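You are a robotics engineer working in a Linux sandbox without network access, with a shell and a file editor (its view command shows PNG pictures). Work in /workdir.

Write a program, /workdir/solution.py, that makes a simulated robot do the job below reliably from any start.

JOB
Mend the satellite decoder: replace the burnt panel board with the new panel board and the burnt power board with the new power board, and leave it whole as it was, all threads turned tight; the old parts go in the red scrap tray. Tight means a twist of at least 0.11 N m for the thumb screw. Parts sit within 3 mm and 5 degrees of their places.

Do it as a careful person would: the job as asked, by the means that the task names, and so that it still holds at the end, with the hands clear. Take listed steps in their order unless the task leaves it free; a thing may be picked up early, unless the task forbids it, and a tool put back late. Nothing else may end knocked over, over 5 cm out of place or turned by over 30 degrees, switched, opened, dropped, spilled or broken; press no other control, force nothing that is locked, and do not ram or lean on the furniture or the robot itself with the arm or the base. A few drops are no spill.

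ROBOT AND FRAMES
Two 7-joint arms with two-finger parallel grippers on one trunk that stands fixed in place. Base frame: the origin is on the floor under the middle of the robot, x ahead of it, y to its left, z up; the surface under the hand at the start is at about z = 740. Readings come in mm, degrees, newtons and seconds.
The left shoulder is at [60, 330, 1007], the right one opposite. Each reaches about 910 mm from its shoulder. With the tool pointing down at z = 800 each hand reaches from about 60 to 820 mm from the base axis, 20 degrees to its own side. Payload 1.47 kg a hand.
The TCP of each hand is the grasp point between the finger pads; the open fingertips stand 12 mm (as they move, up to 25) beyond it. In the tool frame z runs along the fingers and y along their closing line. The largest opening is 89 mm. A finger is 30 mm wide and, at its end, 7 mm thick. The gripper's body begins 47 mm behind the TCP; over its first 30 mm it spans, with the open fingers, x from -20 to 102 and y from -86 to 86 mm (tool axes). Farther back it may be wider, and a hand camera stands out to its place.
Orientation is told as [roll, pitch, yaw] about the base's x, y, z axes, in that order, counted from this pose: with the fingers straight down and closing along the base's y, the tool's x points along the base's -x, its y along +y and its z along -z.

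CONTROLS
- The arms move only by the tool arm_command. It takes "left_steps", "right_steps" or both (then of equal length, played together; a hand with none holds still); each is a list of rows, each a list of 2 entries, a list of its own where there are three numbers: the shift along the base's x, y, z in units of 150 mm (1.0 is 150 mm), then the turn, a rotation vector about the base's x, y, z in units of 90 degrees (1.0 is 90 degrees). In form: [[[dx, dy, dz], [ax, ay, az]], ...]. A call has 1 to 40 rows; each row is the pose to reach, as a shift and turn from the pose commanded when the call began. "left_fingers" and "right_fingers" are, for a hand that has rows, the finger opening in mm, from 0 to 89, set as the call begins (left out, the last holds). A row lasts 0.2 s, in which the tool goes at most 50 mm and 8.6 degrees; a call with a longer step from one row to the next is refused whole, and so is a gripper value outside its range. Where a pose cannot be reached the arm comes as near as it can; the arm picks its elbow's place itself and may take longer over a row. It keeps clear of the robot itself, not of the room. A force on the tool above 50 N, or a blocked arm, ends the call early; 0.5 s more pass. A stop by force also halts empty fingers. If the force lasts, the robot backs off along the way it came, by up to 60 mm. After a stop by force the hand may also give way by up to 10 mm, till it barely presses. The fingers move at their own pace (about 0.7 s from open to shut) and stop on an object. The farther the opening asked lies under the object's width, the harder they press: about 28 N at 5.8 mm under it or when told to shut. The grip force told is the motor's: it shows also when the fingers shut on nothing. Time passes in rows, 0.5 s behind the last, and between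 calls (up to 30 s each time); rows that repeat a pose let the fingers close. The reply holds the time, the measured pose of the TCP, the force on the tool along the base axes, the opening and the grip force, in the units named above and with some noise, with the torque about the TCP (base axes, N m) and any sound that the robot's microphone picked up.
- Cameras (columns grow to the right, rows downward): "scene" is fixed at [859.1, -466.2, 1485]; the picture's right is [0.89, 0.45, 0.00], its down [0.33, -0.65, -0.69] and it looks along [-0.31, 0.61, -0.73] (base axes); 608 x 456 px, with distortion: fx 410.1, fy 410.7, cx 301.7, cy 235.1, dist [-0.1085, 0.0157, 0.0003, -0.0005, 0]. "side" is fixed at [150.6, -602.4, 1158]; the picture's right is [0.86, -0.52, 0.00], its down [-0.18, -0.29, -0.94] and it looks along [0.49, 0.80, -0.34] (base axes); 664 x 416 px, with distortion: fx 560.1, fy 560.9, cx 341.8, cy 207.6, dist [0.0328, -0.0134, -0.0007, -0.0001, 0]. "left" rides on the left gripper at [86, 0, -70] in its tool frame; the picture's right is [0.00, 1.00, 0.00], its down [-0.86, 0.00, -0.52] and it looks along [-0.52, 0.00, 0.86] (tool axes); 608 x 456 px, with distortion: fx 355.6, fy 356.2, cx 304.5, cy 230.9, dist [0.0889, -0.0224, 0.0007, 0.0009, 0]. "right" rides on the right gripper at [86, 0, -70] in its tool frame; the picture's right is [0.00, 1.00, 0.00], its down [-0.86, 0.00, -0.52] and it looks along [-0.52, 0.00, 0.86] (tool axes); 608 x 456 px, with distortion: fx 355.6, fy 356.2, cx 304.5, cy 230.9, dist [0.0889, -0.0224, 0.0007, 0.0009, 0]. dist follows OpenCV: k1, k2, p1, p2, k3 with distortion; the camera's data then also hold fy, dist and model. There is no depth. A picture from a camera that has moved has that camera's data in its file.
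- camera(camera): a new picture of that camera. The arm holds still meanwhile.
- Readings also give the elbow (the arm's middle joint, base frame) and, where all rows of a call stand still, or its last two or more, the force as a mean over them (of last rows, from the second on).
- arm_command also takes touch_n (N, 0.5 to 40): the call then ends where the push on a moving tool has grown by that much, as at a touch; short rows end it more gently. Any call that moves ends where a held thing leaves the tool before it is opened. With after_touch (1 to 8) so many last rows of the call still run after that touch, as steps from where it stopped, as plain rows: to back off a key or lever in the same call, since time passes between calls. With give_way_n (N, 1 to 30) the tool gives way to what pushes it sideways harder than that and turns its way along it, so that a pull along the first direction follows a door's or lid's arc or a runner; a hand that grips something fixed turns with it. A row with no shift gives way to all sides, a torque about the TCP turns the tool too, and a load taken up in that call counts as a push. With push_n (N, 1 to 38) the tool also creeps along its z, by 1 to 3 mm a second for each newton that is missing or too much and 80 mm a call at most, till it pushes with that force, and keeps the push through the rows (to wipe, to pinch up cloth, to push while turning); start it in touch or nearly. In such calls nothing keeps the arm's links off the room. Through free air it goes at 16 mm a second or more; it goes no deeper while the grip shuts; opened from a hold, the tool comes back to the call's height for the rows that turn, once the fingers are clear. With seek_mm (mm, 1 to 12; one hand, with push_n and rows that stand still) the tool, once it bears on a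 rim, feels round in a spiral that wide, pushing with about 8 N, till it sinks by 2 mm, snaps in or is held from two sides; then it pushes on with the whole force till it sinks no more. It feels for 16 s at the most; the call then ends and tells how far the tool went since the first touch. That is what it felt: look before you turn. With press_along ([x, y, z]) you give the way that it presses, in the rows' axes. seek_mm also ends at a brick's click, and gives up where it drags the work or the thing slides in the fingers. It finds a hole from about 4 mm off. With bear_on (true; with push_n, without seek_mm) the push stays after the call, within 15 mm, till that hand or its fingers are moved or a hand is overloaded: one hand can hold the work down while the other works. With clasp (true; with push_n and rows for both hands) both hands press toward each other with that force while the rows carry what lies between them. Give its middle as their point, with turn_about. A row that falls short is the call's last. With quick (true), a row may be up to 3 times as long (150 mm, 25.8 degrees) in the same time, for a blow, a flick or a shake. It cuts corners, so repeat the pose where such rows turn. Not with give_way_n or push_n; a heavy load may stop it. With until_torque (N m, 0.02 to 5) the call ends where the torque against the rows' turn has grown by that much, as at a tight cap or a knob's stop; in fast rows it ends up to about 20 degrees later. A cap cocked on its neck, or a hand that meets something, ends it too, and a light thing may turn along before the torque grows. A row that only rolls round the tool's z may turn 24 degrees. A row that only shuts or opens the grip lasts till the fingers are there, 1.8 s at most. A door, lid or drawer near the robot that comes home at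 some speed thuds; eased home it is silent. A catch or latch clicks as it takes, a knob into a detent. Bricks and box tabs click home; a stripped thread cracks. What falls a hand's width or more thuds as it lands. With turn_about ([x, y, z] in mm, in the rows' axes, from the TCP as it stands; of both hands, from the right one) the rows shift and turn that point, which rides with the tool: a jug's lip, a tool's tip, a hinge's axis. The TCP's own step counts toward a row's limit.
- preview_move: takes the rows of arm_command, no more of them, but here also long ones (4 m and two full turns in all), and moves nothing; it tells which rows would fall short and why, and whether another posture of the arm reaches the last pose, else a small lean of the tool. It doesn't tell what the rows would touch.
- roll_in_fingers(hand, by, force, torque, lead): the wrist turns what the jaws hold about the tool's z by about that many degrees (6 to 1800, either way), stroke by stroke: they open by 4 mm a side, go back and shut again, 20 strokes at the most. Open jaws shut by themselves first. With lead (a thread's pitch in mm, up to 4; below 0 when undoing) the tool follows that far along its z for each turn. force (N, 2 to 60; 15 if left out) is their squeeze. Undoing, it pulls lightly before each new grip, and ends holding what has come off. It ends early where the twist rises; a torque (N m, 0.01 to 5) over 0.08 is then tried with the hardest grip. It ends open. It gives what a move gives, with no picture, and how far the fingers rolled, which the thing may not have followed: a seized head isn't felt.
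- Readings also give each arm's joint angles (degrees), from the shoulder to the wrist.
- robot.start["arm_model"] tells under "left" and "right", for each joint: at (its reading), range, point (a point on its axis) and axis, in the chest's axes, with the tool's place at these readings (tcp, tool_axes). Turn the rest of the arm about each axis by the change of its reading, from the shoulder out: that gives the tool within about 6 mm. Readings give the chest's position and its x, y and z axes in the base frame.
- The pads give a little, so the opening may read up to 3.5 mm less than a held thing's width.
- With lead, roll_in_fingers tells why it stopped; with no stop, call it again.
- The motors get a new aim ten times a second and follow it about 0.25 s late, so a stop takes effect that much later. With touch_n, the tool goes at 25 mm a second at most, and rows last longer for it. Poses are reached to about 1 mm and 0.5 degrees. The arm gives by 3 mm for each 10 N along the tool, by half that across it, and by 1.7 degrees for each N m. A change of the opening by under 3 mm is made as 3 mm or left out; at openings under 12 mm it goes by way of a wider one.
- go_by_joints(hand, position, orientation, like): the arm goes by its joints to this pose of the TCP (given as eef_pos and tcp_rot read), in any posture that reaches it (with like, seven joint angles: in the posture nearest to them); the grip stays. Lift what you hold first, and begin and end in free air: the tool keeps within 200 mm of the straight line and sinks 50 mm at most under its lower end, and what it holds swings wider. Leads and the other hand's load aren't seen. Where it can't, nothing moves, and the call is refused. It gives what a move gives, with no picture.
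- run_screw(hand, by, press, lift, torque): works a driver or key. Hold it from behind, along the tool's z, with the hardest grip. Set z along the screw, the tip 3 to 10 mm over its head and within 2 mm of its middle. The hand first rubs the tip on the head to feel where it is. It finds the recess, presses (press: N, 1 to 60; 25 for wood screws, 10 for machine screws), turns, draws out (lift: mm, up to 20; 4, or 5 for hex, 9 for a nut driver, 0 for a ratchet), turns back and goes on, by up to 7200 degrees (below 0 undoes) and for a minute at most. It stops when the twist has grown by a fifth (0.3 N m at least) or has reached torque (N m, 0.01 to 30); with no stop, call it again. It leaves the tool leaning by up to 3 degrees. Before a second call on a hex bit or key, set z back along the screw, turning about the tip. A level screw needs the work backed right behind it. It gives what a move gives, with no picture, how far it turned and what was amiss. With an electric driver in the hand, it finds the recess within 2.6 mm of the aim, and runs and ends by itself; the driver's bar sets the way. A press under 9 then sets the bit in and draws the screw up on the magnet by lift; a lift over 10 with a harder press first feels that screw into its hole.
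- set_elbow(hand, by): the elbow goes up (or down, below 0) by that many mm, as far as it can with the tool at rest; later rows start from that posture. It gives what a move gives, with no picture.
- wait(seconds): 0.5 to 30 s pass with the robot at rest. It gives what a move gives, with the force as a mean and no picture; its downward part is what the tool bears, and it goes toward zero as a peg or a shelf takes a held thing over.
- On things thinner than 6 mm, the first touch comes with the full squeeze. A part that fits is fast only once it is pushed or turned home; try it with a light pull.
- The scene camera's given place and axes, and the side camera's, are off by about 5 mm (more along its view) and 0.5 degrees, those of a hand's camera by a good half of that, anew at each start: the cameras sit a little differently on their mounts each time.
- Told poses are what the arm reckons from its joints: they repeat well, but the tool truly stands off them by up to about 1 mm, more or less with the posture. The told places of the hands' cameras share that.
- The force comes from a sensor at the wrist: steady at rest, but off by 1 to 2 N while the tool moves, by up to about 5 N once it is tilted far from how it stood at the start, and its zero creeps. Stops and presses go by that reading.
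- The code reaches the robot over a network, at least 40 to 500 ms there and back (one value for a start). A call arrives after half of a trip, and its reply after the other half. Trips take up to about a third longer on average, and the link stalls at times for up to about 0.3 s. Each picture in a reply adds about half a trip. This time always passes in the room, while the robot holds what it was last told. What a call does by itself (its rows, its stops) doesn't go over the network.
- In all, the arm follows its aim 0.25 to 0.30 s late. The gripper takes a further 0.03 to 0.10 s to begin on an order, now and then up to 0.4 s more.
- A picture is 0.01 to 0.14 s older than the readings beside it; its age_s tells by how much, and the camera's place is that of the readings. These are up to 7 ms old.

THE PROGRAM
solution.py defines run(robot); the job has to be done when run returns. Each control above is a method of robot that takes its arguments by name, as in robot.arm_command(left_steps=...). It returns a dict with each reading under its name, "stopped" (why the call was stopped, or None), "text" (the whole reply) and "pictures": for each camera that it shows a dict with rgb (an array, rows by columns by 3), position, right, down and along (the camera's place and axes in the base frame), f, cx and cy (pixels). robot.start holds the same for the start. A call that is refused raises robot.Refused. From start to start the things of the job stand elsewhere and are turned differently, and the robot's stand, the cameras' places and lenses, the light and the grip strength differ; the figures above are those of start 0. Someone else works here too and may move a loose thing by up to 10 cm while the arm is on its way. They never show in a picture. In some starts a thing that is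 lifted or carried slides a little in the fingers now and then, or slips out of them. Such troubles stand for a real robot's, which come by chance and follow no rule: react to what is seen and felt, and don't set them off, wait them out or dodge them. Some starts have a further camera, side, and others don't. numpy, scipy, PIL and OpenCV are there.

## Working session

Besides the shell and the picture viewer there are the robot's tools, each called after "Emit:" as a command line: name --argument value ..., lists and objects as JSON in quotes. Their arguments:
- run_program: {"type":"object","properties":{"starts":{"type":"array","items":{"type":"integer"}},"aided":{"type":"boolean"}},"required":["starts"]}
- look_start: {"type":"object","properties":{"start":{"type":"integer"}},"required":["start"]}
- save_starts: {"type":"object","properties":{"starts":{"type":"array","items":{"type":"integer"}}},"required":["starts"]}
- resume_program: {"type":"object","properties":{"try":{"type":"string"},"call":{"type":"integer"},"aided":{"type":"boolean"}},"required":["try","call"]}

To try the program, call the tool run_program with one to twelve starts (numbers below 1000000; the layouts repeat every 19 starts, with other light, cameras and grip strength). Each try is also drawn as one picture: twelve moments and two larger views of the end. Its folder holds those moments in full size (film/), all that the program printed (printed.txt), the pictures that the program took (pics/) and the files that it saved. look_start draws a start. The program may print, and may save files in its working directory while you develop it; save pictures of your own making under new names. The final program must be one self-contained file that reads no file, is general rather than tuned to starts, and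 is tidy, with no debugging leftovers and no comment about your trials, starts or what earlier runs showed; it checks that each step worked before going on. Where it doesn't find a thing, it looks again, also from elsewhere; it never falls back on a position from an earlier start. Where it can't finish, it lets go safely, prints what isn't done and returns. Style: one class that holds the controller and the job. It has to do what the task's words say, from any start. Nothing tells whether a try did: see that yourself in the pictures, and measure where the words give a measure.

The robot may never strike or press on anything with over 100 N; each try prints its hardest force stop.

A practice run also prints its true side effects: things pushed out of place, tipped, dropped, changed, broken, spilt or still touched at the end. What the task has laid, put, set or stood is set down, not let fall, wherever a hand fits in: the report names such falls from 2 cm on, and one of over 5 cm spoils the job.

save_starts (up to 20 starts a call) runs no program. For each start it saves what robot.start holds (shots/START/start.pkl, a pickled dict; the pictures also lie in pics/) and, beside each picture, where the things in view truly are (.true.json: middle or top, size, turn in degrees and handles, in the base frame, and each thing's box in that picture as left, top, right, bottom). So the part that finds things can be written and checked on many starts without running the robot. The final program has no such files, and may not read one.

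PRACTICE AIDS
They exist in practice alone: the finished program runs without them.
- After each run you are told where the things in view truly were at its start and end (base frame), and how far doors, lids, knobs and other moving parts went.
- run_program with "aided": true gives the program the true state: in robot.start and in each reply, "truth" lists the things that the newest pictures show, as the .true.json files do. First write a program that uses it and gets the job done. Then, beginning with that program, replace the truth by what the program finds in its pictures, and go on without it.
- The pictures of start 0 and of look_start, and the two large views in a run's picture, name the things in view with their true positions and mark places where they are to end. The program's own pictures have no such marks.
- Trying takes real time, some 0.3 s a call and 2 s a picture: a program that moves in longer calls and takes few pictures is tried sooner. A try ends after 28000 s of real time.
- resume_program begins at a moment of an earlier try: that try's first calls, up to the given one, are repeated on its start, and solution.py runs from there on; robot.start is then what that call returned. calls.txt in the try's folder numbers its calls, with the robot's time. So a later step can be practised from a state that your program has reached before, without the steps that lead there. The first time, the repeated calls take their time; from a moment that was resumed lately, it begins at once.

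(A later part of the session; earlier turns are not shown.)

```bash
cd /workdir && cat src/b_vision.py
```

```text
# ---------------------------------------------------------------- measuring

# How far a fit may shift and turn a thing, along and about three axes.
FIXED = (1e-4,) * 6
FLAT = (20, 20, 0.03, 0.02, 0.02, 10)
MEASURED = (0.01,) * 6
KNOWN = (0.5, 0.5, 0.3, 0.1, 0.1, 0.2)
BRUSHED = (1.5, 1.5, 0.3, 0.1, 0.1, 1)
SETTLED = (1.5, 1.5, 1, 0.5, 0.5, 0.5)
NUDGED = (20, 20, 0.5, 0.2, 0.2, 10)
LOOSE = (20, 20, 3, 2, 2, 10)
FREE = (20, 20, 20, 15, 15, 15)
PINCHED = (5, 0.4, 5, 0.5, 5, 0.5)
SAME_ARM = (0.25, 0.25, 0.25, 0.025, 0.025, 0.025)
OTHER_ARM = (2, 2, 2, 0.3, 0.3, 0.3)
MOUNTED = (5, 5, 5, 0.4, 0.4, 0.4)
REACHES = (20, 14, 9, 6, 4, 2.5, 1.5, 1.5, 1.5)  # how far a fit looks for edges, stage by stage
CAMERA = shift(86.3, 0, -70) @ turn(y=-31.1) @ turn(z=90)


def sight(point, distance, yaw, lean=0.0):
    """The pose of a tool whose camera sees a point from this distance, clear of the fingers."""
    return shift(*point) @ turn(z=yaw) @ turn(y=-lean) @ DOWN @ shift(*-apply(CAMERA, (0, -distance / 6, distance)))


def gripper(opening):
    """The gripper's body and its fingers in the tool frame, with a little to spare."""
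    tip, inner = TIP - 12.3 * (opening / 89) ** 3, opening / 2 - 1
    boxes = [("any", -24, 104, -inner - 46, inner + 46, -130, -45)]
    for side in (1, -1):
        boxes += [("any", -17, 17, side * inner, side * (inner + 8), tip - 42, tip + 1),
                  ("any", -17, 17, side * inner, side * (inner + 14), tip - 42, tip - 7),
                  ("any", -19, 19, side * inner, side * (inner + 22), tip - 60, tip - 38),
                  ("any", -19, 19, side * inner, side * (inner + 36), tip - 75, tip - 48)]
    return shape(*boxes)


def white_balance(rgb):
    """Gains that take a camera's colour cast away, from a picture that shows mostly the table."""
    pixels = cv2.blur(rgb, (5, 5))[::6, ::6].reshape(-1, 3) + 1.0
    red, green, blue = pixels.T
    pixels = pixels[(red > 1.15 * blue) & (red > 0.95 * green) & (red < 1.6 * green) & (pixels.max(1) < 250)]
    pixels = pixels[pixels[:, 1] >= np.median(pixels[:, 1])]
    gains = PAINTS["table"][0] / np.median(pixels / pixels[:, 1:2], 0)
    return gains / gains[1]


def view_of(picture, gains, mount, opening):
    eye = shift(*picture["position"])
    eye[:3, :3] = Rotation.from_matrix(np.c_[picture["right"], picture["down"], picture["along"]]).as_matrix()
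    view = SimpleNamespace(image=(picture["rgb"] * gains).astype(np.float32), eye=eye @ mount, slack=FIXED,
                           focal=np.array([picture["f"], picture.get("fy", picture["f"])]),
                           centre=np.array([picture["cx"], picture["cy"]]), dist=picture.get("dist", np.zeros(5)))
    clear = np.ones(view.image.shape[:2], np.uint8)
    for corners in gripper(opening).corners[1:]:
        pixels = project(view, apply(eye @ inverse(CAMERA), corners))[0]
        cv2.fillConvexPoly(clear, cv2.convexHull(pixels.astype(np.int32)), 0)
    view.open = cv2.erode(clear, np.ones((9, 9))).astype(np.float32)
    return view


def project(view, points):
    """Pixels and depths of points in the base frame."""
    local = apply(inverse(view.eye), points)
    depth = np.maximum(local[..., 2], 1.0)
    x, y = local[..., 0] / depth, local[..., 1] / depth
    k1, k2, p1, p2, k3 = view.dist
    r = np.minimum(x * x + y * y, 1.5)
    gain = 1 + r * (k1 + r * (k2 + r * k3))
    bent = np.stack([x * gain + 2 * p1 * x * y + p2 * (r + 2 * x * x),
                     y * gain + p1 * (r + 2 * y * y) + 2 * p2 * x * y], -1)
    return np.clip(bent * view.focal + view.centre, -9999, 9999), depth


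def sample(image, pixels):
    if not pixels.size:
        return np.zeros(pixels.shape[:2])
    return cv2.remap(image, pixels.astype(np.float32), None, cv2.INTER_LINEAR)


def cast(origin, targets, things):
    """The paint that each ray meets first, and where (1 is at its target)."""
    ahead, _, up = (targets - origin).T
    on_the_table = origin[..., 0] + ahead * (origin[..., 2] - TABLE) / np.maximum(-up, 1e-6) > TABLE_EDGE
    nearest, paint = np.full(len(targets), np.inf), np.where(on_the_table, PAINT["table"], PAINT["any"])
    for thing in things:
        back = inverse(thing.pose)
        start = apply(back, origin)[..., None, :]
        way = apply(back, targets)[:, None] - start + 1e-9
        a, b = (thing.shape.low - start) / way, (thing.shape.high - start) / way
        enter, leave = np.minimum(a, b).max(2), np.maximum(a, b).min(2)
        enter[(enter > leave) | (enter < 0)] = np.inf
        closer = enter.min(1) < nearest
        nearest[closer] = enter.min(1)[closer]
        paint[closer] = thing.shape.paint[enter.argmin(1)][closer]
    return paint, nearest


def blocked(body, pose, things):
    """How likely a body that comes down to about this pose is held up by one of the things, from 0 to 1."""
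    shares = np.array(list(product(np.linspace(0, 1, 12), np.linspace(0, 1, 4), (0, 1))))[:, None]
    points = apply(pose, body.low + shares * (body.high - body.low)).reshape(-1, 3)
    misses = np.array(list(product((-1.2, 0, 1.2), (-1.2, 0, 1.2), [0])))
    points = (points[points[:, 2] < TABLE + 62] + misses[:, None]).reshape(-1, 3)
    depths = 100 - 100 * cast(points + (0, 0, 100), points, things)[1].reshape(len(misses), -1)
    return np.clip((depths.max(1, initial=0) - 1) / 5, 0, 1).mean()


def outline(view, thing, things):
    """Points of a thing's edges at which the view shows one paint next to another."""
    eye = view.eye[:3, 3]
    points = apply(thing.pose, thing.shape.points)
    ways = thing.shape.ways @ thing.pose[:3, :3].T
    pixels, depth = project(view, points)
    keep = sample(view.open, pixels[None])[0] > 0.99
    slant = length(np.cross(ways, unit(points - eye)), axis=1)
    keep &= (slant > 0.25) & (slant * thing.shape.sizes * view.focal[0] / depth > 3.5)
    keep &= cast(eye, points, things)[1] > 1 - 0.3 / depth
    points, ways, depth = points[keep], ways[keep], depth[keep]
    across = unit(np.cross(ways, points - eye))
    step = across * (depth / view.focal[0])[:, None]
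    far_a, a, b, far_b = (cast(eye, points + k * step, things)[0] for k in (1.5, 0.1, -0.1, -1.5))
    keep = (a != b) & (a == far_a) & (b == far_b) & (a != PAINT["any"]) & (b != PAINT["any"])
    tone = np.array([np.log(colour) - np.log(colour).mean() + bright for colour, bright in PAINTS.values()])
    back = inverse(thing.pose)
    return SimpleNamespace(points=apply(back, points[keep]), ways=ways[keep] @ back[:3, :3].T,
                           across=across[keep] @ back[:3, :3].T, contrast=unit(tone[a[keep]] - tone[b[keep]]),
                           fine=(a[keep] == PAINT["slot"]) | (b[keep] == PAINT["slot"]),
                           dull=thing.shape.paint[0] == PAINT["brown"])


def edge_gaps(view, pose, edges, reach):
    """How many pixels each edge lies beside its place, how that changes per mm, and which were found."""
    points = apply(pose, edges.points)
    pixels, depth = project(view, points)
    slopes = np.stack([project(view, points + 0.01 * axis)[0] - pixels for axis in np.eye(3)], 1) / 0.01
    along = unit(np.einsum("ni,nij->nj", edges.ways @ pose[:3, :3].T, slopes) + 1e-9)
    normal = along[:, ::-1] * (1, -1)
    normal *= np.sign(np.einsum("ni,nij,nj->n", edges.across @ pose[:3, :3].T, slopes, normal))[:, None]
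    span = np.maximum(reach * view.focal[0] / depth, 3.0)
    steps = np.linspace(-1.4, 1.4, 43)
    line = pixels[:, None] + steps[:, None] * (span[:, None] * normal)[:, None]
    colours = sum(sample(view.image, line + k * along[:, None]) for k in (-2, -1, 0, 1, 2)) / 5
    if reach > 2 or edges.dull:
        colours = 100 * np.log(colours + 15)  # so that edges in shadow count as much as lit ones
    rise = 7.5 * ndimage.gaussian_filter1d(np.einsum("nsc,nc->ns", colours, edges.contrast), 3, order=1)
    rise *= sample(view.open, line) > 0.99
    before, here, after = rise[:, 5:-7], rise[:, 6:-6], rise[:, 7:-5]
    peaks = here * (here > before) * (here >= after) * (before != 0) * (after != 0)
    best = np.arange(len(points)), (peaks * (1 - 0.5 * steps[6:-6] ** 2)).argmax(1)
    between = 0.5 * (after[best] - before[best]) / np.maximum(2 * here[best] - before[best] - after[best], 1e-6)
    gaps = (steps[6:-6][best[1]] + np.clip(between, -1, 1) * (steps[1] - steps[0])) * span
    found = (peaks[best] > 2.5) & (~edges.fine | (reach < 3))
    return gaps, np.einsum("nij,nj->ni", slopes, normal), found, span


def leverage(frame, points, slopes):
    """Pixels per mm and per degree when the points move with a frame, along and about its axes."""
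    slopes = slopes @ frame[:3, :3]
    return np.hstack([slopes, np.radians(np.cross(apply(inverse(frame), points), slopes))])


def model(body, pose, slack=FIXED, axes=np.eye(4)):
    return SimpleNamespace(shape=body, pose=pose, slack=slack, axes=axes_of(axes), score=0.0)


def fit(views, things, reaches=REACHES[1:], mount_slack=FIXED):
    """Move things and cameras, each within its slack, till the things' edges lie on the pictures'.

    Sets pose and score (the share of its edges that was found) of each thing and returns the
    correction of the mount that all the views have in common.
    """
    movers = [*things, *views]
    slack = np.concatenate([mover.slack for mover in movers] + [np.broadcast_to(mount_slack, 6)])
    moved, mount, edges = np.zeros(len(slack)), np.eye(4), {}
    for stage, reach in enumerate(reaches):
        rows, gaps, spans = [np.zeros((0, len(slack)))], [[]], [[]]
        hits = [[] for _ in things]
        frames = [shift(*thing.pose[:3, 3]) @ thing.axes for thing in things]
        for (v, view), (t, thing) in product(enumerate(views, len(things)), enumerate(things)):
            if thing.slack is FIXED:
                continue
            if stage % 3 == 0:
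                edges[v, t] = outline(view, thing, things)
            if not len(edges[v, t].points):
                continue
            gap, slopes, found, span = edge_gaps(view, thing.pose, edges[v, t], reach)
            hits[t] += list((found * np.where(np.abs(gap) < 0.4 * span, 1, 0.5))[~edges[v, t].fine])
            points = apply(thing.pose, edges[v, t].points[found])
            row = np.zeros((len(points), len(slack)))
            row[:, 6 * t:6 * t + 6] = leverage(frames[t], points, slopes[found])
            row[:, 6 * v:6 * v + 6] = row[:, -6:] = -leverage(view.eye, points, slopes[found])
            rows.append(row)
            gaps.append(gap[found])
            spans.append(span[found])
        rows, gaps, spans = np.vstack(rows), np.concatenate(gaps), np.concatenate(spans)
        change = np.zeros(len(slack))
        for width in (1, 0.5, 0.25, 0.15, 0.12):
            weighted = rows.T / (1 + ((gaps - rows @ change) / (width * spans)) ** 2) ** 2
            change = np.linalg.solve(weighted @ rows + np.diag(slack ** -2.0), weighted @ gaps - moved / slack ** 2)
        moved += change
        steps = [shift(*part[:3]) @ turn(*part[3:]) for part in change.reshape(-1, 6)]
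        mount = mount @ steps[-1]
        for thing, frame, step, hit in zip(things, frames, steps, hits):
            thing.pose = frame @ step @ inverse(frame) @ thing.pose
            thing.score = sum(hit) / max(len(hit), 16)
        for view, step in zip(views, steps[len(things):]):
            view.eye = view.eye @ steps[-1] @ step
    return mount


def by_its_slots(view, pose):
    """The pose of the cover, moved by whole slots till all the slots of its vent lie on dark lines."""
    pixels = project(view, apply(pose, [(x, 0, 59) for x in range(-75, 76, 3)]))[0]
    light = np.log(sample(view.image, pixels[None])[0].sum(1) + 15)
    dark = np.minimum(light[:-1:2], light[2::2]) - light[1::2]
    return pose @ shift(6 * np.convolve(np.clip(dark, 0, 0.1), np.ones(15), "valid").argmax() - 30)


# ---------------------------------------------------------------- finding

CELL = 3
CELLS = np.mgrid[150:880:CELL, -540:690:CELL].transpose(1, 2, 0).astype(float)


def painted(view, paint):
    """How surely each pixel of a view shows this paint, from 0 to 1."""
    red, green, blue = np.moveaxis(cv2.GaussianBlur(view.image, (0, 0), 1) + 2, 2, 0)
    warm, cool, light = np.log(red / green), np.log(blue / green), green / np.percentile(green, 80)
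    masks = {"table": (np.abs(warm - 0.13) < 0.065) & (np.abs(cool + 0.37) < 0.11) & (light > 0.3),
             "grey": (np.abs(warm) < 0.1) & (np.abs(cool + 0.04) < 0.14) & (light < 1.1),
             "green": (warm < -0.25) & (cool < -0.25),
             "yellow": (np.abs(warm - 0.12) < 0.12) & (cool < -0.52),
             "blue": cool > 0.12,
             "red": warm > 0.55,
             "brown": (np.abs(warm - 0.24) < 0.21) & (warm - cool > 0.13) & (light < 0.62)}
    masks["mixed"] = ~masks["table"] & ~masks["red"]
    mask = masks[paint].astype(np.float32)
    if paint == "brown":  # only its specks of solder tell a burnt board from a shadow on the table
        specks = (blue > 1.2 * ndimage.grey_opening(blue, 7) + 6) & (cv2.blur(mask, (15, 15)) > 0.62)
        mask = ndimage.grey_closing(mask, 9) * np.where(ndimage.distance_transform_edt(~specks) < 18, 1, 0.45)
    return mask


def plan(views, paint, height):
    """A map of the table at a height: 1 where the views show the paint, -1 where not, 0 where unseen."""
    votes, seen = 0, 0
    for view in views:
        pixels = project(view, np.insert(CELLS, 2, TABLE + height, 2))[0]
        votes += sample(view.open * (2 * painted(view, paint) - 1), pixels)
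        seen += sample(view.open, pixels)
    return votes / np.maximum(seen, 1)


def area(body, pose, margin=0.0, cells=CELLS):
    """The cells of a map that lie under a body or within a margin of it."""
    corners = (apply(pose, body.corners.reshape(-1, 3))[:, :2] - cells[0, 0]) / CELL
    mask = np.zeros(cells.shape[:2], np.uint8)
    hull = cv2.convexHull(np.round(corners[:, ::-1]).astype(np.int32))
    cv2.polylines(cv2.fillConvexPoly(mask, hull, 1), [hull], True, 1, max(round(2 * margin / CELL), 1))
    return mask > 0


def mean_under(values, body, pose, inner=None, outer=0.0):
    """For a body put at each cell of a map, the map's mean under it, or between two margins round it."""
    reach = CELL * int((length(body.corners, axis=2).max() + length(pose[:2, 3]) + outer) / CELL + 1)
    cells = np.mgrid[-reach:reach + 1:CELL, -reach:reach + 1:CELL].transpose(1, 2, 0)
    stencil = area(body, pose, outer, cells)
    if inner is not None:
        stencil &= ~area(body, pose, inner, cells)
    return cv2.filter2D(values.astype(np.float32), -1, stencil / stencil.sum(), borderType=cv2.BORDER_REPLICATE)


def candidates(views, item, elsewhere):
    """Poses at which a patch of the item's paint and size lies, the likeliest first."""
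    found = []
    for rest in item.rests:
        middle = middle_of(item, rest)
        rest = floating(item, shift(*-middle) @ rest, 0)
        paint = np.where(elsewhere, -0.5, plan(views, item.paint, middle_of(item, rest)[2] - TABLE))
        poses = [turn(z=yaw) @ rest for yaw in range(0, 180, 6)]
        matches = np.array([mean_under(paint, item.shape, pose) - mean_under(paint, item.shape, pose, 3, 18)
                            for pose in poses])
        best = matches.max(0)
        for _ in range(3):
            cell = np.unravel_index(best.argmax(), best.shape)
            if best[cell] > 0.5:
                found.append((best[cell], shift(*CELLS[cell]) @ poses[matches.argmax(0)[cell]]))
            best[length(CELLS - CELLS[cell], axis=2) < 90] = 0
    return [pose for _, pose in sorted(found, key=lambda match: -match[0])]


def speckle(view, item, pose):
    """How much contrast the view shows at those of an item's marks that face it."""
    patch = np.array(list(product(np.linspace(-1, 1, 7), repeat=2))) * item.mark_size @ view.eye[:3, :2].T
    marks, values = apply(pose, item.marks), [0.0]
    for mark in marks[cast(view.eye[:3, 3], marks, [model(shape(item.shape.boxes[0]), pose)])[1] > 0.999]:
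        pixels = project(view, mark + patch)[0][None]
        if sample(view.open, pixels).min() > 0.99:
            values.append(np.log(sample(view.image, pixels)[0] + 5).std(0).max())
    return np.mean(values)


def perched(view, item, pose, scenery):
    """A pose on the table, or those higher up that look the same where something else stands there."""
    middle = middle_of(item, pose)
    if cast(middle + (0, 0, 100), middle[None], scenery)[1] == np.inf:
        return [pose]
    ray = view.eye[:3, 3] - middle
    return [shift(*ray * height / ray[2]) @ pose for height in (0, 8, 16, 28, 40)]


def recognise(views, item, poses, scenery=()):
    """The model that fits the views best, of those that start from these poses, either way round."""
    things, poses = [], [higher for pose in poses for higher in perched(views[0], item, pose, scenery)]
    for pose, yaw in product(poses, (0, 180)):
        middle = shift(*middle_of(item, pose))
        pose = middle @ turn(z=yaw) @ inverse(middle) @ pose
        loose = model(item.shape, pose, LOOSE if len(views) == 1 else FREE)
        fit(views, [loose, *scenery])
        level = shift(*loose.pose[:2, 3], pose[2, 3]) @ turn(z=yaw_of(loose.pose @ inverse(pose))) @ axes_of(pose)
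        flat = model(item.shape, level, FLAT)
        fit(views, [flat, *scenery], REACHES[4:])
        thing = flat if item.level or flat.score > loose.score - 0.05 else loose
        points = apply(thing.pose, item.shape.points)
        buried = np.mean(cast(points + (0, 0, 100), points, scenery)[1] < 0.99) > 0.3
        thing.score = 0 if buried else max(flat.score, loose.score)
        things.append(thing)
    best = max(thing.score for thing in things)
    return max((thing for thing in things if thing.score > best - 0.15),
               key=lambda thing: thing.score + 2 * np.mean([speckle(view, item, thing.pose) for view in views]))


def face_of(board):
    """Points on a board and just beside it, with weights that set the board's mean against its surroundings'."""
    low, high = board.shape.low[0], board.shape.high[0]
    rows = [[a - 6, *np.linspace(a + 3, b - 3, int((b - a) / 8)), b + 6] if b - a > 2 else [b]
            for a, b in zip(low, high)]
    points = np.array([point for point in product(*rows) if np.abs(point[:2]).max() > 15])  # parts hide the middle
    on = ((points >= low) & (points <= high)).all(1)
    return points, np.where(on, 1 / on.sum(), -0.5 / (~on).sum())


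def votes_for(views, paint, points, scenery):
    """Whether the views show a paint at these points, from -1 to 1; at most 0 where the scenery has that paint."""
    votes, seen = -0.5, 1
    for view in views:
        pixels = project(view, points)[0]
        behind, depth = np.reshape(cast(view.eye[:3, 3], points.reshape(-1, 3), scenery), (2, *pixels.shape[:2]))
        visible = sample(view.open, pixels) * (depth > 0.985)
        votes += visible * (np.where(behind == PAINT[paint], 1, 2) * sample(painted(view, paint), pixels) - 1)
        seen += visible
    return votes / seen


def strewn(views, board, near, scenery):
    """Poses round a point, however tilted, at which a board covers a patch of its paint in all the views."""
    space = np.mgrid[-120:120:CELL, -120:120:CELL, -3:87:CELL].transpose(1, 2, 3, 0) + (*near[:2], TABLE)
    votes = votes_for(views, board.paint, space.reshape(len(space), -1, 3), scenery).reshape(space.shape[:3])
    votes, (points, weights) = ndimage.gaussian_filter(votes, 0.7), face_of(board)

    def match(guesses):
        turned = Rotation.from_euler("xyz", guesses[:, 3:], degrees=True).as_matrix() @ apply(board.rests[0], points).T
        cells = (turned + (guesses[:, :3] - space[0, 0, 0])[..., None]).swapaxes(0, 1) / CELL
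        tilts = length(guesses[:, 3:5], axis=1)
        return ndimage.map_coordinates(votes, cells, order=1, cval=-0.5) @ weights - tilts / 600

    random = np.random.default_rng(0)
    places = random.choice(space.reshape(-1, 3)[np.argsort(votes, None)[-6000:]], 20000)
    guesses = np.c_[places, random.normal(0, (35, 15, 360), places.shape)]
    guesses = guesses[np.argsort(match(guesses))[-400:]]
    for scale in np.linspace(1.5, 0.2, 80):
        tries = guesses + scale * random.normal(0, (3, 3, 3, 8, 4, 3), guesses.shape)
        guesses = np.where((match(tries) > match(guesses))[:, None], tries, guesses)
    matches = match(guesses)
    for _ in range(3):
        *place, roll, pitch, yaw = guesses[matches.argmax()]
        matches[length(guesses[:, :3] - place, axis=1) < 25] -= 1
        yield shift(*place) @ turn(z=yaw) @ turn(y=pitch) @ turn(x=roll) @ board.rests[0]


def recognise_fallen(views, board, poses, scenery):
    """The model of a board, lying any way up, that best fits the views by its edges, its paint and its marks."""
    tilted, level = [*poses, *strewn(views, board, poses[0][:3, 3], scenery)], candidates(views, board, False)[:2]
    flips, (points, weights) = [turn(*flip) for flip in 180 * np.eye(4, 3)], face_of(board)
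    things = [model(board.shape, pose @ flip, FREE) for pose, flip in product(tilted, flips)]
    things += [model(board.shape, floating(board, pose @ flip, 0), FLAT) for pose, flip in product(level, flips)]
    for thing in things:
        fit(views, [thing, *scenery], REACHES[2:])
    votes = votes_for(views, board.paint, np.array([apply(thing.pose, points) for thing in things]), scenery)
    for thing, paint in zip(things, votes @ weights):
        marks = np.mean([speckle(view, board, thing.pose) for view in views])
        thing.score = (thing.score + paint) / 2 + marks - (0.15 if thing.slack is FREE else 0.1)
    return max(things, key=lambda thing: thing.score)


def tumbled(views, item, near):
    """Poses, any way up, at which a small part is as wide in every direction as the patch of its paint in each view."""
    around = np.mgrid[-120:120, -120:120, 15:16].reshape(3, 240, 240).T + (*near[:2], TABLE)
    ways, ends = [], []
    for view in views:
        patches = ndimage.label(sample(view.open * painted(view, item.paint), project(view, around)[0]) > 0.5)[0]
        rays = around[patches == np.bincount(patches.ravel(), patches.ravel() > 0).argmax()] - view.eye[:3, 3]
        ahead = unit(rays.mean(0))
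        for angle in range(0, 360, 20):
            aside = unit(np.cross(ahead, turn(z=angle)[:3, 0]))
            ways.append(aside - ahead * (rays @ aside / (rays @ ahead)).max())
            ends.append(ways[-1] @ view.eye[:3, 3])
    corners = item.shape.corners[item.shape.paint == PAINT[item.paint]].reshape(-1, 3)
    guesses = np.tile(np.eye(4), (20000, 1, 1))
    guesses[:, :3, :3] = Rotation.random(len(guesses), 0).as_matrix()
    places, misfits = np.linalg.lstsq(ways, (ends - (ways @ guesses[:, :3, :3] @ corners.T).max(2)).T, rcond=None)[:2]
    guesses[:, :3, 3] = places.T
    for _ in range(16):
        best = guesses[misfits.argmin()]
        misfits[length((guesses - best)[:, :3, :3], axis=(1, 2)) < 0.7] = np.inf
        yield best


def recognise_plug(views, plug, poses, scenery):
    things = [model(plug.shape, pose, FREE) for pose in (*poses, *tumbled(views, plug, poses[0][:3, 3]))]
    for thing in things:
        fit(views, [thing, *scenery], REACHES[3:])
    return max(things, key=lambda thing: thing.score)
```

```bash
cd /workdir && cat src/c_arm.py && sed -n 1,400p src/d_job.py
```

```text
# ---------------------------------------------------------------- the arms

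def arm_of(start, hand):
    told = start["arm_model"][hand]
    chest, tool = shift(*start["chest position"]), shift(*told["tcp"])
    chest[:3, :3] = Rotation.from_matrix(np.transpose(start["chest axes"])).as_matrix()
    tool[:3, :3] = Rotation.from_matrix(np.transpose(told["tool_axes"])).as_matrix()
    return SimpleNamespace(points=apply(chest, told["point"]), axes=unit(apply(axes_of(chest), told["axis"])),
                           angles=np.array(told["at"]), ends=np.array(told["range"]), tool=chest @ tool)


def forward(arm, angles):
    """The tool's pose at these joint angles, and a point and the direction of each joint's axis."""
    pose, points, axes = np.eye(4), [], []
    for point, axis, angle in zip(arm.points, arm.axes, angles - arm.angles):
        points.append(apply(pose, point))
        axes.append(pose[:3, :3] @ axis)
        joint = turn(*axis * angle)
        joint[:3, 3] = point - apply(joint, point)
        pose = pose @ joint
    return pose @ arm.tool, np.array(points), np.array(axes)


def bearing_of(arm, point):
    return np.degrees(np.arctan2(*(point - arm.points[0])[1::-1]))


def posture(arm, goal):
    """Joint angles, elbow up, that reach a pose of the tool; None where there are none."""
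    bearing = bearing_of(arm, goal[:3, 3]) * arm.axes[0, 2]
    for swivel in (0, 25, -25):
        angles = np.array([bearing, 10, swivel, 90, 0, 80, 0], float)
        pose, _, axes = forward(arm, angles)
        angles[6] = turn_of(goal @ inverse(pose)) @ axes[6]
        for _ in range(20):
            pose, points, axes = forward(arm, angles)
            miss = np.r_[(goal - pose)[:3, 3] / 300, np.radians(turn_of(goal @ inverse(pose)))]
            if length(miss) < 1e-3:
                break
            rates = np.c_[np.cross(axes, pose[:3, 3] - points) / 300, axes].T * (1, 1, 0, 1, 1, 1, 1)
            change = np.degrees(np.linalg.solve(rates.T @ rates + 1e-4 * np.eye(7), rates.T @ miss))
            angles = wrap(angles + change * min(1, 25 / np.abs(change).max()))
        else:
            return None
        if leeway(arm, angles) > 3:
            return angles
    return None


def leeway(arm, angles):
    """By how many degrees a posture stays off the joints' ends and off the stretched elbow."""
    return min((angles - arm.ends[:, 0]).min(), (arm.ends[:, 1] - angles).min(), angles[3] - 15)


def twist(arm, a, b):
    """About how far the tool turns about the vertical on its way from one posture to another."""
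    return (b - a) @ forward(arm, (a + b) / 2)[2][:, 2]


# ---------------------------------------------------------------- the job

HOVER = TABLE + 150  # an empty hand moves freely above this height
CLEAR = 26  # a carried thing passes over small things at this height above the table
BENCH = on_table(450, -20, -90)  # where both hands can work on the decoder
BEHIND = 175  # how far the cover is drawn back to come free of the decoder
# Places of the cover's front edge: aside, back and turned. The cover is hardly wider than the decoder, so
# one of its sides goes on first and is laid against the decoder before the other one follows.
SLIDE_ON = ([(-4, 160, 5)],
            [(-4, 141, 5), (1.5, 141, 5), (2.2, 133, 2), (2.5, 122, 0)],
            [(0, 120, 0), (0, 3, 0)])
STROKE, PITCH = 320, 0.7
TIGHT, FIRM = 0.13, 0.2  # N m: the twist that has to be felt, and the most that a last turn may give
SEEN = 0.65  # the share of a thing's edges that has to show


def sliding(aside, back, yaw):
    """The cover's pose in the decoder's frame on its way on or off: just clear of the rear wall and the table."""
    up, tilt = np.interp(back, (34, 75, 122), (11, 7.5, 4.2)), np.interp(back, (34, 75), (0, 4))
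    return shift(aside, back - 70, up) @ turn(z=yaw) @ turn(x=-tilt) @ shift(y=70)


class Mender:
    """Drives the two arms and does the job. A step that goes wrong raises RuntimeError and is tried again."""

    def __init__(self, robot):
        self.robot, self.reading = robot, robot.start
        self.arms = {hand: arm_of(robot.start, hand) for hand in HANDS}
        self.gains, self.mounts, self.held = {}, {}, {}
        self.sags = dict.fromkeys(HANDS, 0.0)  # how far each hand truly is under its told place
        self.case, self.cover = vented("decoder", DECODER), vented("cover", COVER)
        self.plug, self.tray = link_plug(), part("scrap tray", TRAY, level=True)
        self.old_panel = panel_board("burnt panel board", "brown", (0, -115), (190, -115))
        self.new_panel = panel_board("new panel board", "green", (-170, -115), (0, -115))
        self.old_power = power_board("burnt power board", "brown", (175, 18))
        self.new_power = power_board("new power board", "yellow", (-185, 18))
        self.parts = [self.case, self.cover, self.plug, self.tray,
                      self.old_panel, self.new_panel, self.old_power, self.new_power]
        for item in (self.cover, self.plug, self.old_panel, self.old_power):
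            item.inside = True
        self.home = self.clutter = None
        self.misses = []  # poses of the tool at which a grip has failed since the last good one
        self.strokes_left = dict.fromkeys(SCREWS, 8)

    # ------------------------------------------------------------ moving

    def tool(self, hand):
        pose = shift(*self.reading[hand + "_eef_pos"]) @ shift(z=-self.sags[hand])
        pose[:3, :3] = Rotation.from_euler("xyz", self.reading[hand + "_tcp_rot"], degrees=True).as_matrix()
        return pose @ DOWN

    def angles(self, hand):
        return np.array(self.reading[hand + "_joint angles"])

    def opening(self, hand):
        return self.reading[hand + "_grip_width"]

    def load(self, hand):
        return -self.reading[hand + "_wrist_force"][2]

    def command(self, hand, steps, fingers=None, **options):
        """Play steps (a shift and a rotation vector each); returns why the arm stopped early, if it did."""
        options[hand + "_steps"] = (np.array(steps, float) / [[150], [90]]).tolist()
        if fingers is not None:
            options[hand + "_fingers"] = fingers
        self.reading = self.robot.arm_command(**options)
        return self.reading["stopped"]

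    def follow(self, hand, poses, fingers=None, **options):
        start = self.tool(hand)
        steps = [((pose - start)[:3, 3], turn_of(pose @ inverse(start))) for pose in poses]
        return self.command(hand, steps + steps[-1:], fingers, **options)

    def set_fingers(self, hand, opening):
        self.command(hand, np.zeros((1, 2, 3)), opening)

    def move(self, hand, goal, fingers=None, pace=40):
        stopped = self.follow(hand, poses_between(self.tool(hand), goal, pace), fingers)
        require(not stopped, stopped)

    def feel(self, hand, goal, force, pace=4):
        """Move on till the tool is there or touches something; returns how far it stays off."""
        self.follow(hand, poses_between(self.tool(hand), goal, pace), touch_n=force)
        return length((goal - self.tool(hand))[:3, 3])

    def lower(self, hand, goal, force, beyond=5, pace=2.5):
        """Line up over the goal and sink till the tool bears on something; returns its height over the goal."""
        height = (self.tool(hand) - goal)[2, 3]
        heights = np.linspace(height, -beyond, int(np.clip((height + beyond) / pace + 2, 2, 39)))
        self.follow(hand, [shift(z=z) @ goal for z in heights[1:]], touch_n=force)
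        return (self.tool(hand) - goal)[2, 3]

    def true_up(self, hand, goal):
        """Give the tool the goal's very heading, by rocking it: the arm leaves out a turn that is very small."""
        for _ in range(6):
            if abs(yaw_of(goal @ inverse(self.tool(hand)))) > 0.15:
                over = shift(z=(self.tool(hand) - goal)[2, 3]) @ goal
                self.follow(hand, [over @ turn(x=1.5), over])
        return shift(*goal[:3, 3]) @ axes_of(self.tool(hand))

    def rise(self, hand, height=HOVER):
        if self.tool(hand)[2, 3] < height - 5:
            self.move(hand, at_least(height, self.tool(hand)))

    def swing(self, hand, goal):
        """Go by the joints to a pose, or a little way from it toward an easy one if it is just out of reach."""
        easy = shift(500, 300 * SIDE[hand], goal[2, 3]) @ turn(z=yaw_of(goal @ DOWN)) @ DOWN
        for goal in [goal, *poses_between(goal, easy, 15)[:6]]:
            angles = posture(self.arms[hand], goal)
            if angles is not None:
                break
        require(angles is not None, f"the {hand} arm cannot reach its goal")
        orientation = Rotation.from_matrix((goal @ DOWN)[:3, :3]).as_euler("xyz", degrees=True)
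        self.reading = self.robot.go_by_joints(hand=hand, position=goal[:3, 3].tolist(),
                                               orientation=orientation.tolist(), like=angles.tolist())
        require(not self.reading["stopped"], self.reading["stopped"])

    def travel(self, hand, goal):
        """Go by the joints, well above the table, to a pose up there; higher up if there is no such way."""
        self.rise(hand)
        try:
            self.swing(hand, goal)
        except self.robot.Refused:
            self.rise(hand, HOVER + 70)
            self.swing(hand, goal @ shift(z=-70))
            self.move(hand, goal)

    def park(self, hand):
        goal = sight((450, 370 * SIDE[hand], TABLE), 455, 45 * SIDE[hand], -18)
        if not close(self.tool(hand), goal, 10, 5):
            self.travel(hand, goal)

    def strain(self, hand, *poses):
        """How awkward it is for a hand to take these poses one after the other."""
        arm, cost = self.arms[hand], 0.0
        before, ease = self.angles(hand), 50 if hand in self.held else 120
        for pose in poses:
            angles = posture(arm, pose)
            if angles is None:
                return np.inf
            camera = apply(pose, (102, 0, -47))
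            cost += max(25 - leeway(arm, angles), 0) + (twist(arm, before, angles) / ease) ** 2
            cost += 0.3 * max(length((camera - BENCH[:3, 3])[:2] / (1, 2)) - 220, 0) + max(TABLE + 60 - camera[2], 0)
            before, ease = angles, 50
        return cost

    # ------------------------------------------------------------ looking

    def view(self, hand):
        picture = self.robot.camera(camera=hand)["pictures"][hand]
        if hand not in self.gains:
            self.gains[hand] = white_balance(picture["rgb"])
        view = view_of(picture, self.gains[hand], self.mounts.get(hand, np.eye(4)), self.opening(hand))
        view.eye[2, 3] -= self.sags[hand]
        return view

    def look(self, hand, point, distance, yaws=range(0, 360, 30), leans=(0, 20)):
        """Turn a hand's camera on a point; returns whether the arm can do that."""
        goals = [sight(point, distance, yaw, lean) for yaw, lean in product(yaws, leans)]
        costs = [self.strain(hand, goal) + 30 * length(goal[:2, 2]) for goal in goals]
        if min(costs) == np.inf:
            return False
        self.travel(hand, goals[np.argmin(costs)])
        if hand not in self.held and self.opening(hand) < 80:
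            self.set_fingers(hand, 89)
        return True

    def survey(self, ahead=450):
        """Pictures of the whole table; notes where it is not bare."""
        views = []
        for hand in HANDS:
            self.park(OTHER[hand])
            self.look(hand, (ahead, 110 * SIDE[hand], TABLE), 455, [10 * SIDE[hand]], [-21])
            views.append(self.view(hand))
            self.park(hand)
            views.append(self.view(hand))
        self.clutter = np.max([plan([view], "table", 0) for view in views], 0) <= 0
        return views

    def where(self, item):
        return self.case.pose @ item.seat if item.inside else item.pose

    def others(self, item):
        """The other things that are known to lie about."""
        return [other for other in self.parts
                if other is not item and other.pose is not None and not other.inside and other.grip is None]

    def candidates(self, views, item):
        alike = [area(other.shape, other.pose) for other in self.others(item)
                 if other.shape.paint[0] == item.shape.paint[0]]
        return candidates(views, item, np.any(alike, 0))

    def scenery(self, item, pose):
        """Models of the other things that are near an item at this pose."""
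        near = area(item.shape, pose, 110)
        return [model(other.shape, other.pose) for other in self.others(item)
                if (near & area(other.shape, other.pose)).any()]

    def hints(self, item):
        """Where to look for a thing: where it was last, then wherever the table shows its like."""
        if item.pose is not None:
            yield floating(item, item.pose, 0)
        for ahead in (450, 380):
            yield from self.candidates(self.survey(ahead), item)[:3]

    def at_decoder(self, item, pose):
        return (area(item.shape, pose, 15) & area(self.case.shape, self.case.pose)).any()

    def in_place(self, item):
        off = inverse(self.case.pose @ item.seat) @ item.pose
        if item is self.cover:
            off[0, 3] /= 4  # its sides leave it no play, but hide the decoder's own
        return close(off, np.eye(4), 3.2, 4)

    def inspect(self, hand, item, pose):
        """Look closely for a thing near this pose, from all round if it may not lie flat; is it there?"""
        small = item.shape.high.max() < 90
        for _ in range(3):
            aim, distance = middle_of(item, pose), 235 if small else 330
            fallen = item.paint == "brown" or (item.in_hand is not None and small)
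            plain = item.level or not (fallen or self.at_decoder(item, pose))
            sides = [range(0, 360, 30)] if plain else [(yaw - 15, yaw + 15) for yaw in (0, 120, 240)]
            views = [self.view(hand) for yaws in sides if self.look(hand, aim, distance, yaws)]
            if not views:
                break
            poses, scenery = [pose] if plain else [pose, self.case.pose @ item.seat], self.scenery(item, pose)
            if fallen and len(views) > 1:
                thing = (recognise_plug if item is self.plug else recognise_fallen)(views, item, poses, scenery)
            else:
                thing = recognise(views, item, poses + self.candidates(views[:1], item)[:4], scenery)
            if thing.score < SEEN:
                break
            pose = thing.pose
            if length(middle_of(item, pose) - aim) < 50:
                item.pose, item.view = pose, views[-1]
                return True
        return False

    def find(self, hand, item):
        """Make sure that a thing's pose is known from a close look."""
        item = self.case if item.inside else item
        if item.view is None:
            require(any(self.inspect(hand, item, pose) for pose in self.hints(item)),
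                    f"the {item.name} is nowhere to be seen")
            if item is not self.case and self.in_place(item):
                self.set_inside(item, item is not self.plug)

    def confirm(self, hand, item):
        """Check from where the hand is that a thing still lies where it was found, and refine its pose."""
        item = self.case if item.inside else item
        view, thing, scenery = self.view(hand), model(item.shape, item.pose, LOOSE), self.scenery(item, item.pose)
        if not item.level:
            fit([view, item.view], [thing, *scenery], REACHES[2:])
        thing.slack = NUDGED
        fit([view], [thing, *scenery])
        require(thing.score > (0.5 if item.paint == "brown" else SEEN), f"the {item.name} is not where it was")
        item.pose = thing.pose

    def calibrate(self, hand):
        """Find a hand's true height by touching the decoder, and its camera's true place by looking from all round."""
        if hand in self.mounts:
            return
        self.park(OTHER[hand])
        self.find(hand, self.case)
        standing = on_table(*self.case.pose[:2, 3], yaw_of(self.case.pose))
        views, bearing = [], bearing_of(self.arms[hand], standing[:3, 3])
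        touch = on_table(*standing[:2, 3], bearing + 180) @ shift(z=VENT_TOP + TIP) @ DOWN
        self.travel(hand, at_least(HOVER, touch))
        self.move(hand, shift(z=12) @ touch, 0, pace=12)
        sag = self.lower(hand, touch, 3, beyond=9, pace=1)
        require(abs(sag) < 6, "the decoder is not under the fingers")
        self.sags[hand] += sag
        for yaw in bearing + SIDE[hand] * np.array([30, 120, 240, 330]):
            self.look(hand, middle_of(self.case, standing), 300, (yaw - 20, yaw, yaw + 20))
            views.append(self.view(hand))
            views[-1].slack = SAME_ARM
            self.clutter &= plan(views[-1:], "table", 0) <= 0
        thing = model(self.case.shape, standing, FLAT)
        mount = fit(views, [thing], REACHES, MOUNTED)
        require(thing.score > 0.75, "the decoder did not stay in place while it was measured")
        self.mounts[hand], self.case.pose = mount, thing.pose

    def measure(self, hand, item, thing):
        """Measure a part against the decoder in the pictures of both hands."""
        views = [self.view(hand), self.view(OTHER[hand])]
        views[1].slack = OTHER_ARM
        case, scenery = model(self.case.shape, self.case.pose, KNOWN), self.scenery(self.case, self.case.pose)
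        if item is self.cover:
            case, scenery = model(shape(*SHELL), self.case.pose, BRUSHED), []
            fit(views[:1], [thing, model(case.shape, case.pose)], REACHES[2:])
            thing.pose, thing.slack = by_its_slots(views[0], thing.pose), MEASURED
        fit(views, [thing, case, model(gripper(self.opening(hand)), self.tool(hand)), *scenery], REACHES[2:])
        require(case.score > SEEN, "the decoder is not where it was")
        require(thing.score > SEEN, f"the {item.name} is not where it should be")
        self.case.pose, item.pose = case.pose, thing.pose

    def measure_held(self, hand):
        item, tool = self.held[hand], self.tool(hand)
        self.measure(hand, item, model(item.shape, tool @ item.in_hand, PINCHED, tool))
        item.in_hand = inverse(tool) @ item.pose

    # ------------------------------------------------------------ handling

    def set_inside(self, item, inside):
        item.pose, item.inside = self.case.pose @ item.seat, inside
        hidden = [box for other in self.parts if other.inside for box in repainted(other.shape, "any", other.seat[:3, 3])]
        self.case.shape = DECODER if self.cover.inside else shape(*BASE.boxes, *hidden)
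        self.case.paint = "grey" if self.cover.inside else "mixed"

    def has_hold(self, hand):
        return abs(self.opening(hand) - self.held[hand].grip.width) < 1.5 + self.held[hand].grip.width / 20

    def check_hold(self, hand):
        item = self.held[hand]
        item.pose = self.tool(hand) @ item.in_hand
        require(self.has_hold(hand), f"the {hand} hand has no proper hold of the {item.name}")

    def take_hold(self, hand, item, grip):
        self.set_fingers(hand, grip.shut)
        x, _, z = (inverse(self.tool(hand)) @ self.where(item) @ grip.pose)[:3, 3]
        self.held[hand], item.grip, item.in_hand = item, grip, shift(x, 0, z) @ inverse(grip.pose)
        self.check_hold(hand)

    def let_go(self, hand):
        item = self.held.pop(hand)
        item.pose = self.tool(hand) @ item.in_hand
        self.set_fingers(hand, item.grip.opening)
        item.grip = item.view = None
        self.rise(hand)

    def obstacles(self, item):
        return [*self.scenery(item, item.pose), model(STUDS, self.case.pose), model(TOO_LOW, shift(z=TABLE))]

    def easiest_grip(self, hand, item, goals):
        """The cost and the grip with which a hand best takes a thing to one of these poses."""
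        pose, best = self.where(item), (np.inf, None)
        grips = grips_at(item, pose)
        costs = np.array([grip.cost for grip in grips], float)
        if item.view and not item.inside:
            things, covered = self.obstacles(item), (plan([item.view], "table", 4) < 0) & ~area(item.shape, pose, 5)
            for number, grip in enumerate(grips):
                tool = pose @ grip.pose
                costs[number] += covered[area(shape(*gripper(grip.opening + 10).boxes[1::4]), tool)].sum()
                costs[number] += 800 * blocked(gripper(grip.opening), tool, things)
                costs[number] += 120 * sum(length((tool - miss)[:3, 3]) < 12 for miss in self.misses)
        for cost, grip in sorted(zip(costs, grips), key=lambda choice: choice[0]):
            if cost < best[0]:
                cost += min(self.strain(hand, pose @ grip.pose) + 300,  # it can be laid aside and gripped anew
                            *[self.strain(hand, pose @ grip.pose, goal @ grip.pose) for goal in goals])
                best = min(best, (cost, grip), key=lambda choice: choice[0])
        return best

    def pick(self, hand, item, goals):
        if self.behind_front_plate(item):
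            self.tip_back(hand)
            raise RuntimeError(f"the {item.name} had to be tipped away from the front plate")
        grip = self.easiest_grip(hand, item, goals)[1]
        require(grip, f"the {hand} hand cannot grip the {item.name} as it lies")
        goal = self.where(item) @ grip.pose
        self.travel(hand, goal @ shift(z=min((HOVER - goal[2, 3]) / goal[2, 2], -100)))
        self.confirm(hand, item)
        goal = self.where(item) @ grip.pose @ shift(z=item.inside * (0, 1.5, -1.5)[len(self.misses) % 3])
        self.misses.append(goal)
        self.move(hand, goal @ shift(z=-45), grip.opening, pace=20)
        if self.feel(hand, goal, 4) > 3:
            if not item.inside and item.shape.paint[0] != PAINT["grey"]:
                self.draw_out(hand, item, goal)
            raise RuntimeError(f"something is in the way of the fingers at the {item.name}")
        self.take_hold(hand, item, grip)
        self.misses.clear()

    def pick_upright(self, hand, item, goal):
        self.pick(hand, item, [goal])
        require(item.grip.pose[2, 2] < -0.99, f"the {item.name} has to be stood upright and gripped anew")

    def draw_out(self, hand, item, tool):
        """Drag a thing under the tips of the shut fingers to where they can get round it, unless they can here."""
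        things, top = self.obstacles(item), middle_of(item, item.pose) + (0, 0, 5)
        press = shift(*top + (0, 0, 24)) @ turn(z=yaw_of(tool @ DOWN)) @ DOWN

        def hindrance(way):
            pose = way @ item.pose
            grips = [blocked(gripper(grip.opening), pose @ grip.pose, things) for grip in grips_at(item, pose)]
            return (min(grips, default=1) + length(way[:3, 3]) / 100
                    + blocked(item.shape, pose, things) / 2 + blocked(gripper(0), way @ press, things) / 2)

        way = min((shift(*15 * self.case.pose[:2, :2] @ step) for step in product((0, -1, 1), repeat=2)), key=hindrance)
        if way[:3, 3].any():
            self.move(hand, tool @ shift(z=-50))
            self.move(hand, shift(z=45) @ press, 0, pace=8)
            self.lower(hand, press, 3)
            self.follow(hand, poses_between(self.tool(hand), way @ self.tool(hand), 2), push_n=4)

    def behind_front_plate(self, item):
        """Whether a board stands in the decoder with its top edge too near to the front plate for a finger."""
        corners = apply(inverse(self.case.pose) @ self.where(item), item.shape.corners[0])
        return (np.abs(corners[np.argsort(corners[:, 2])[4:]].mean(0) - (0, -66, 30)) < (50, 8, 10)).all()
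```

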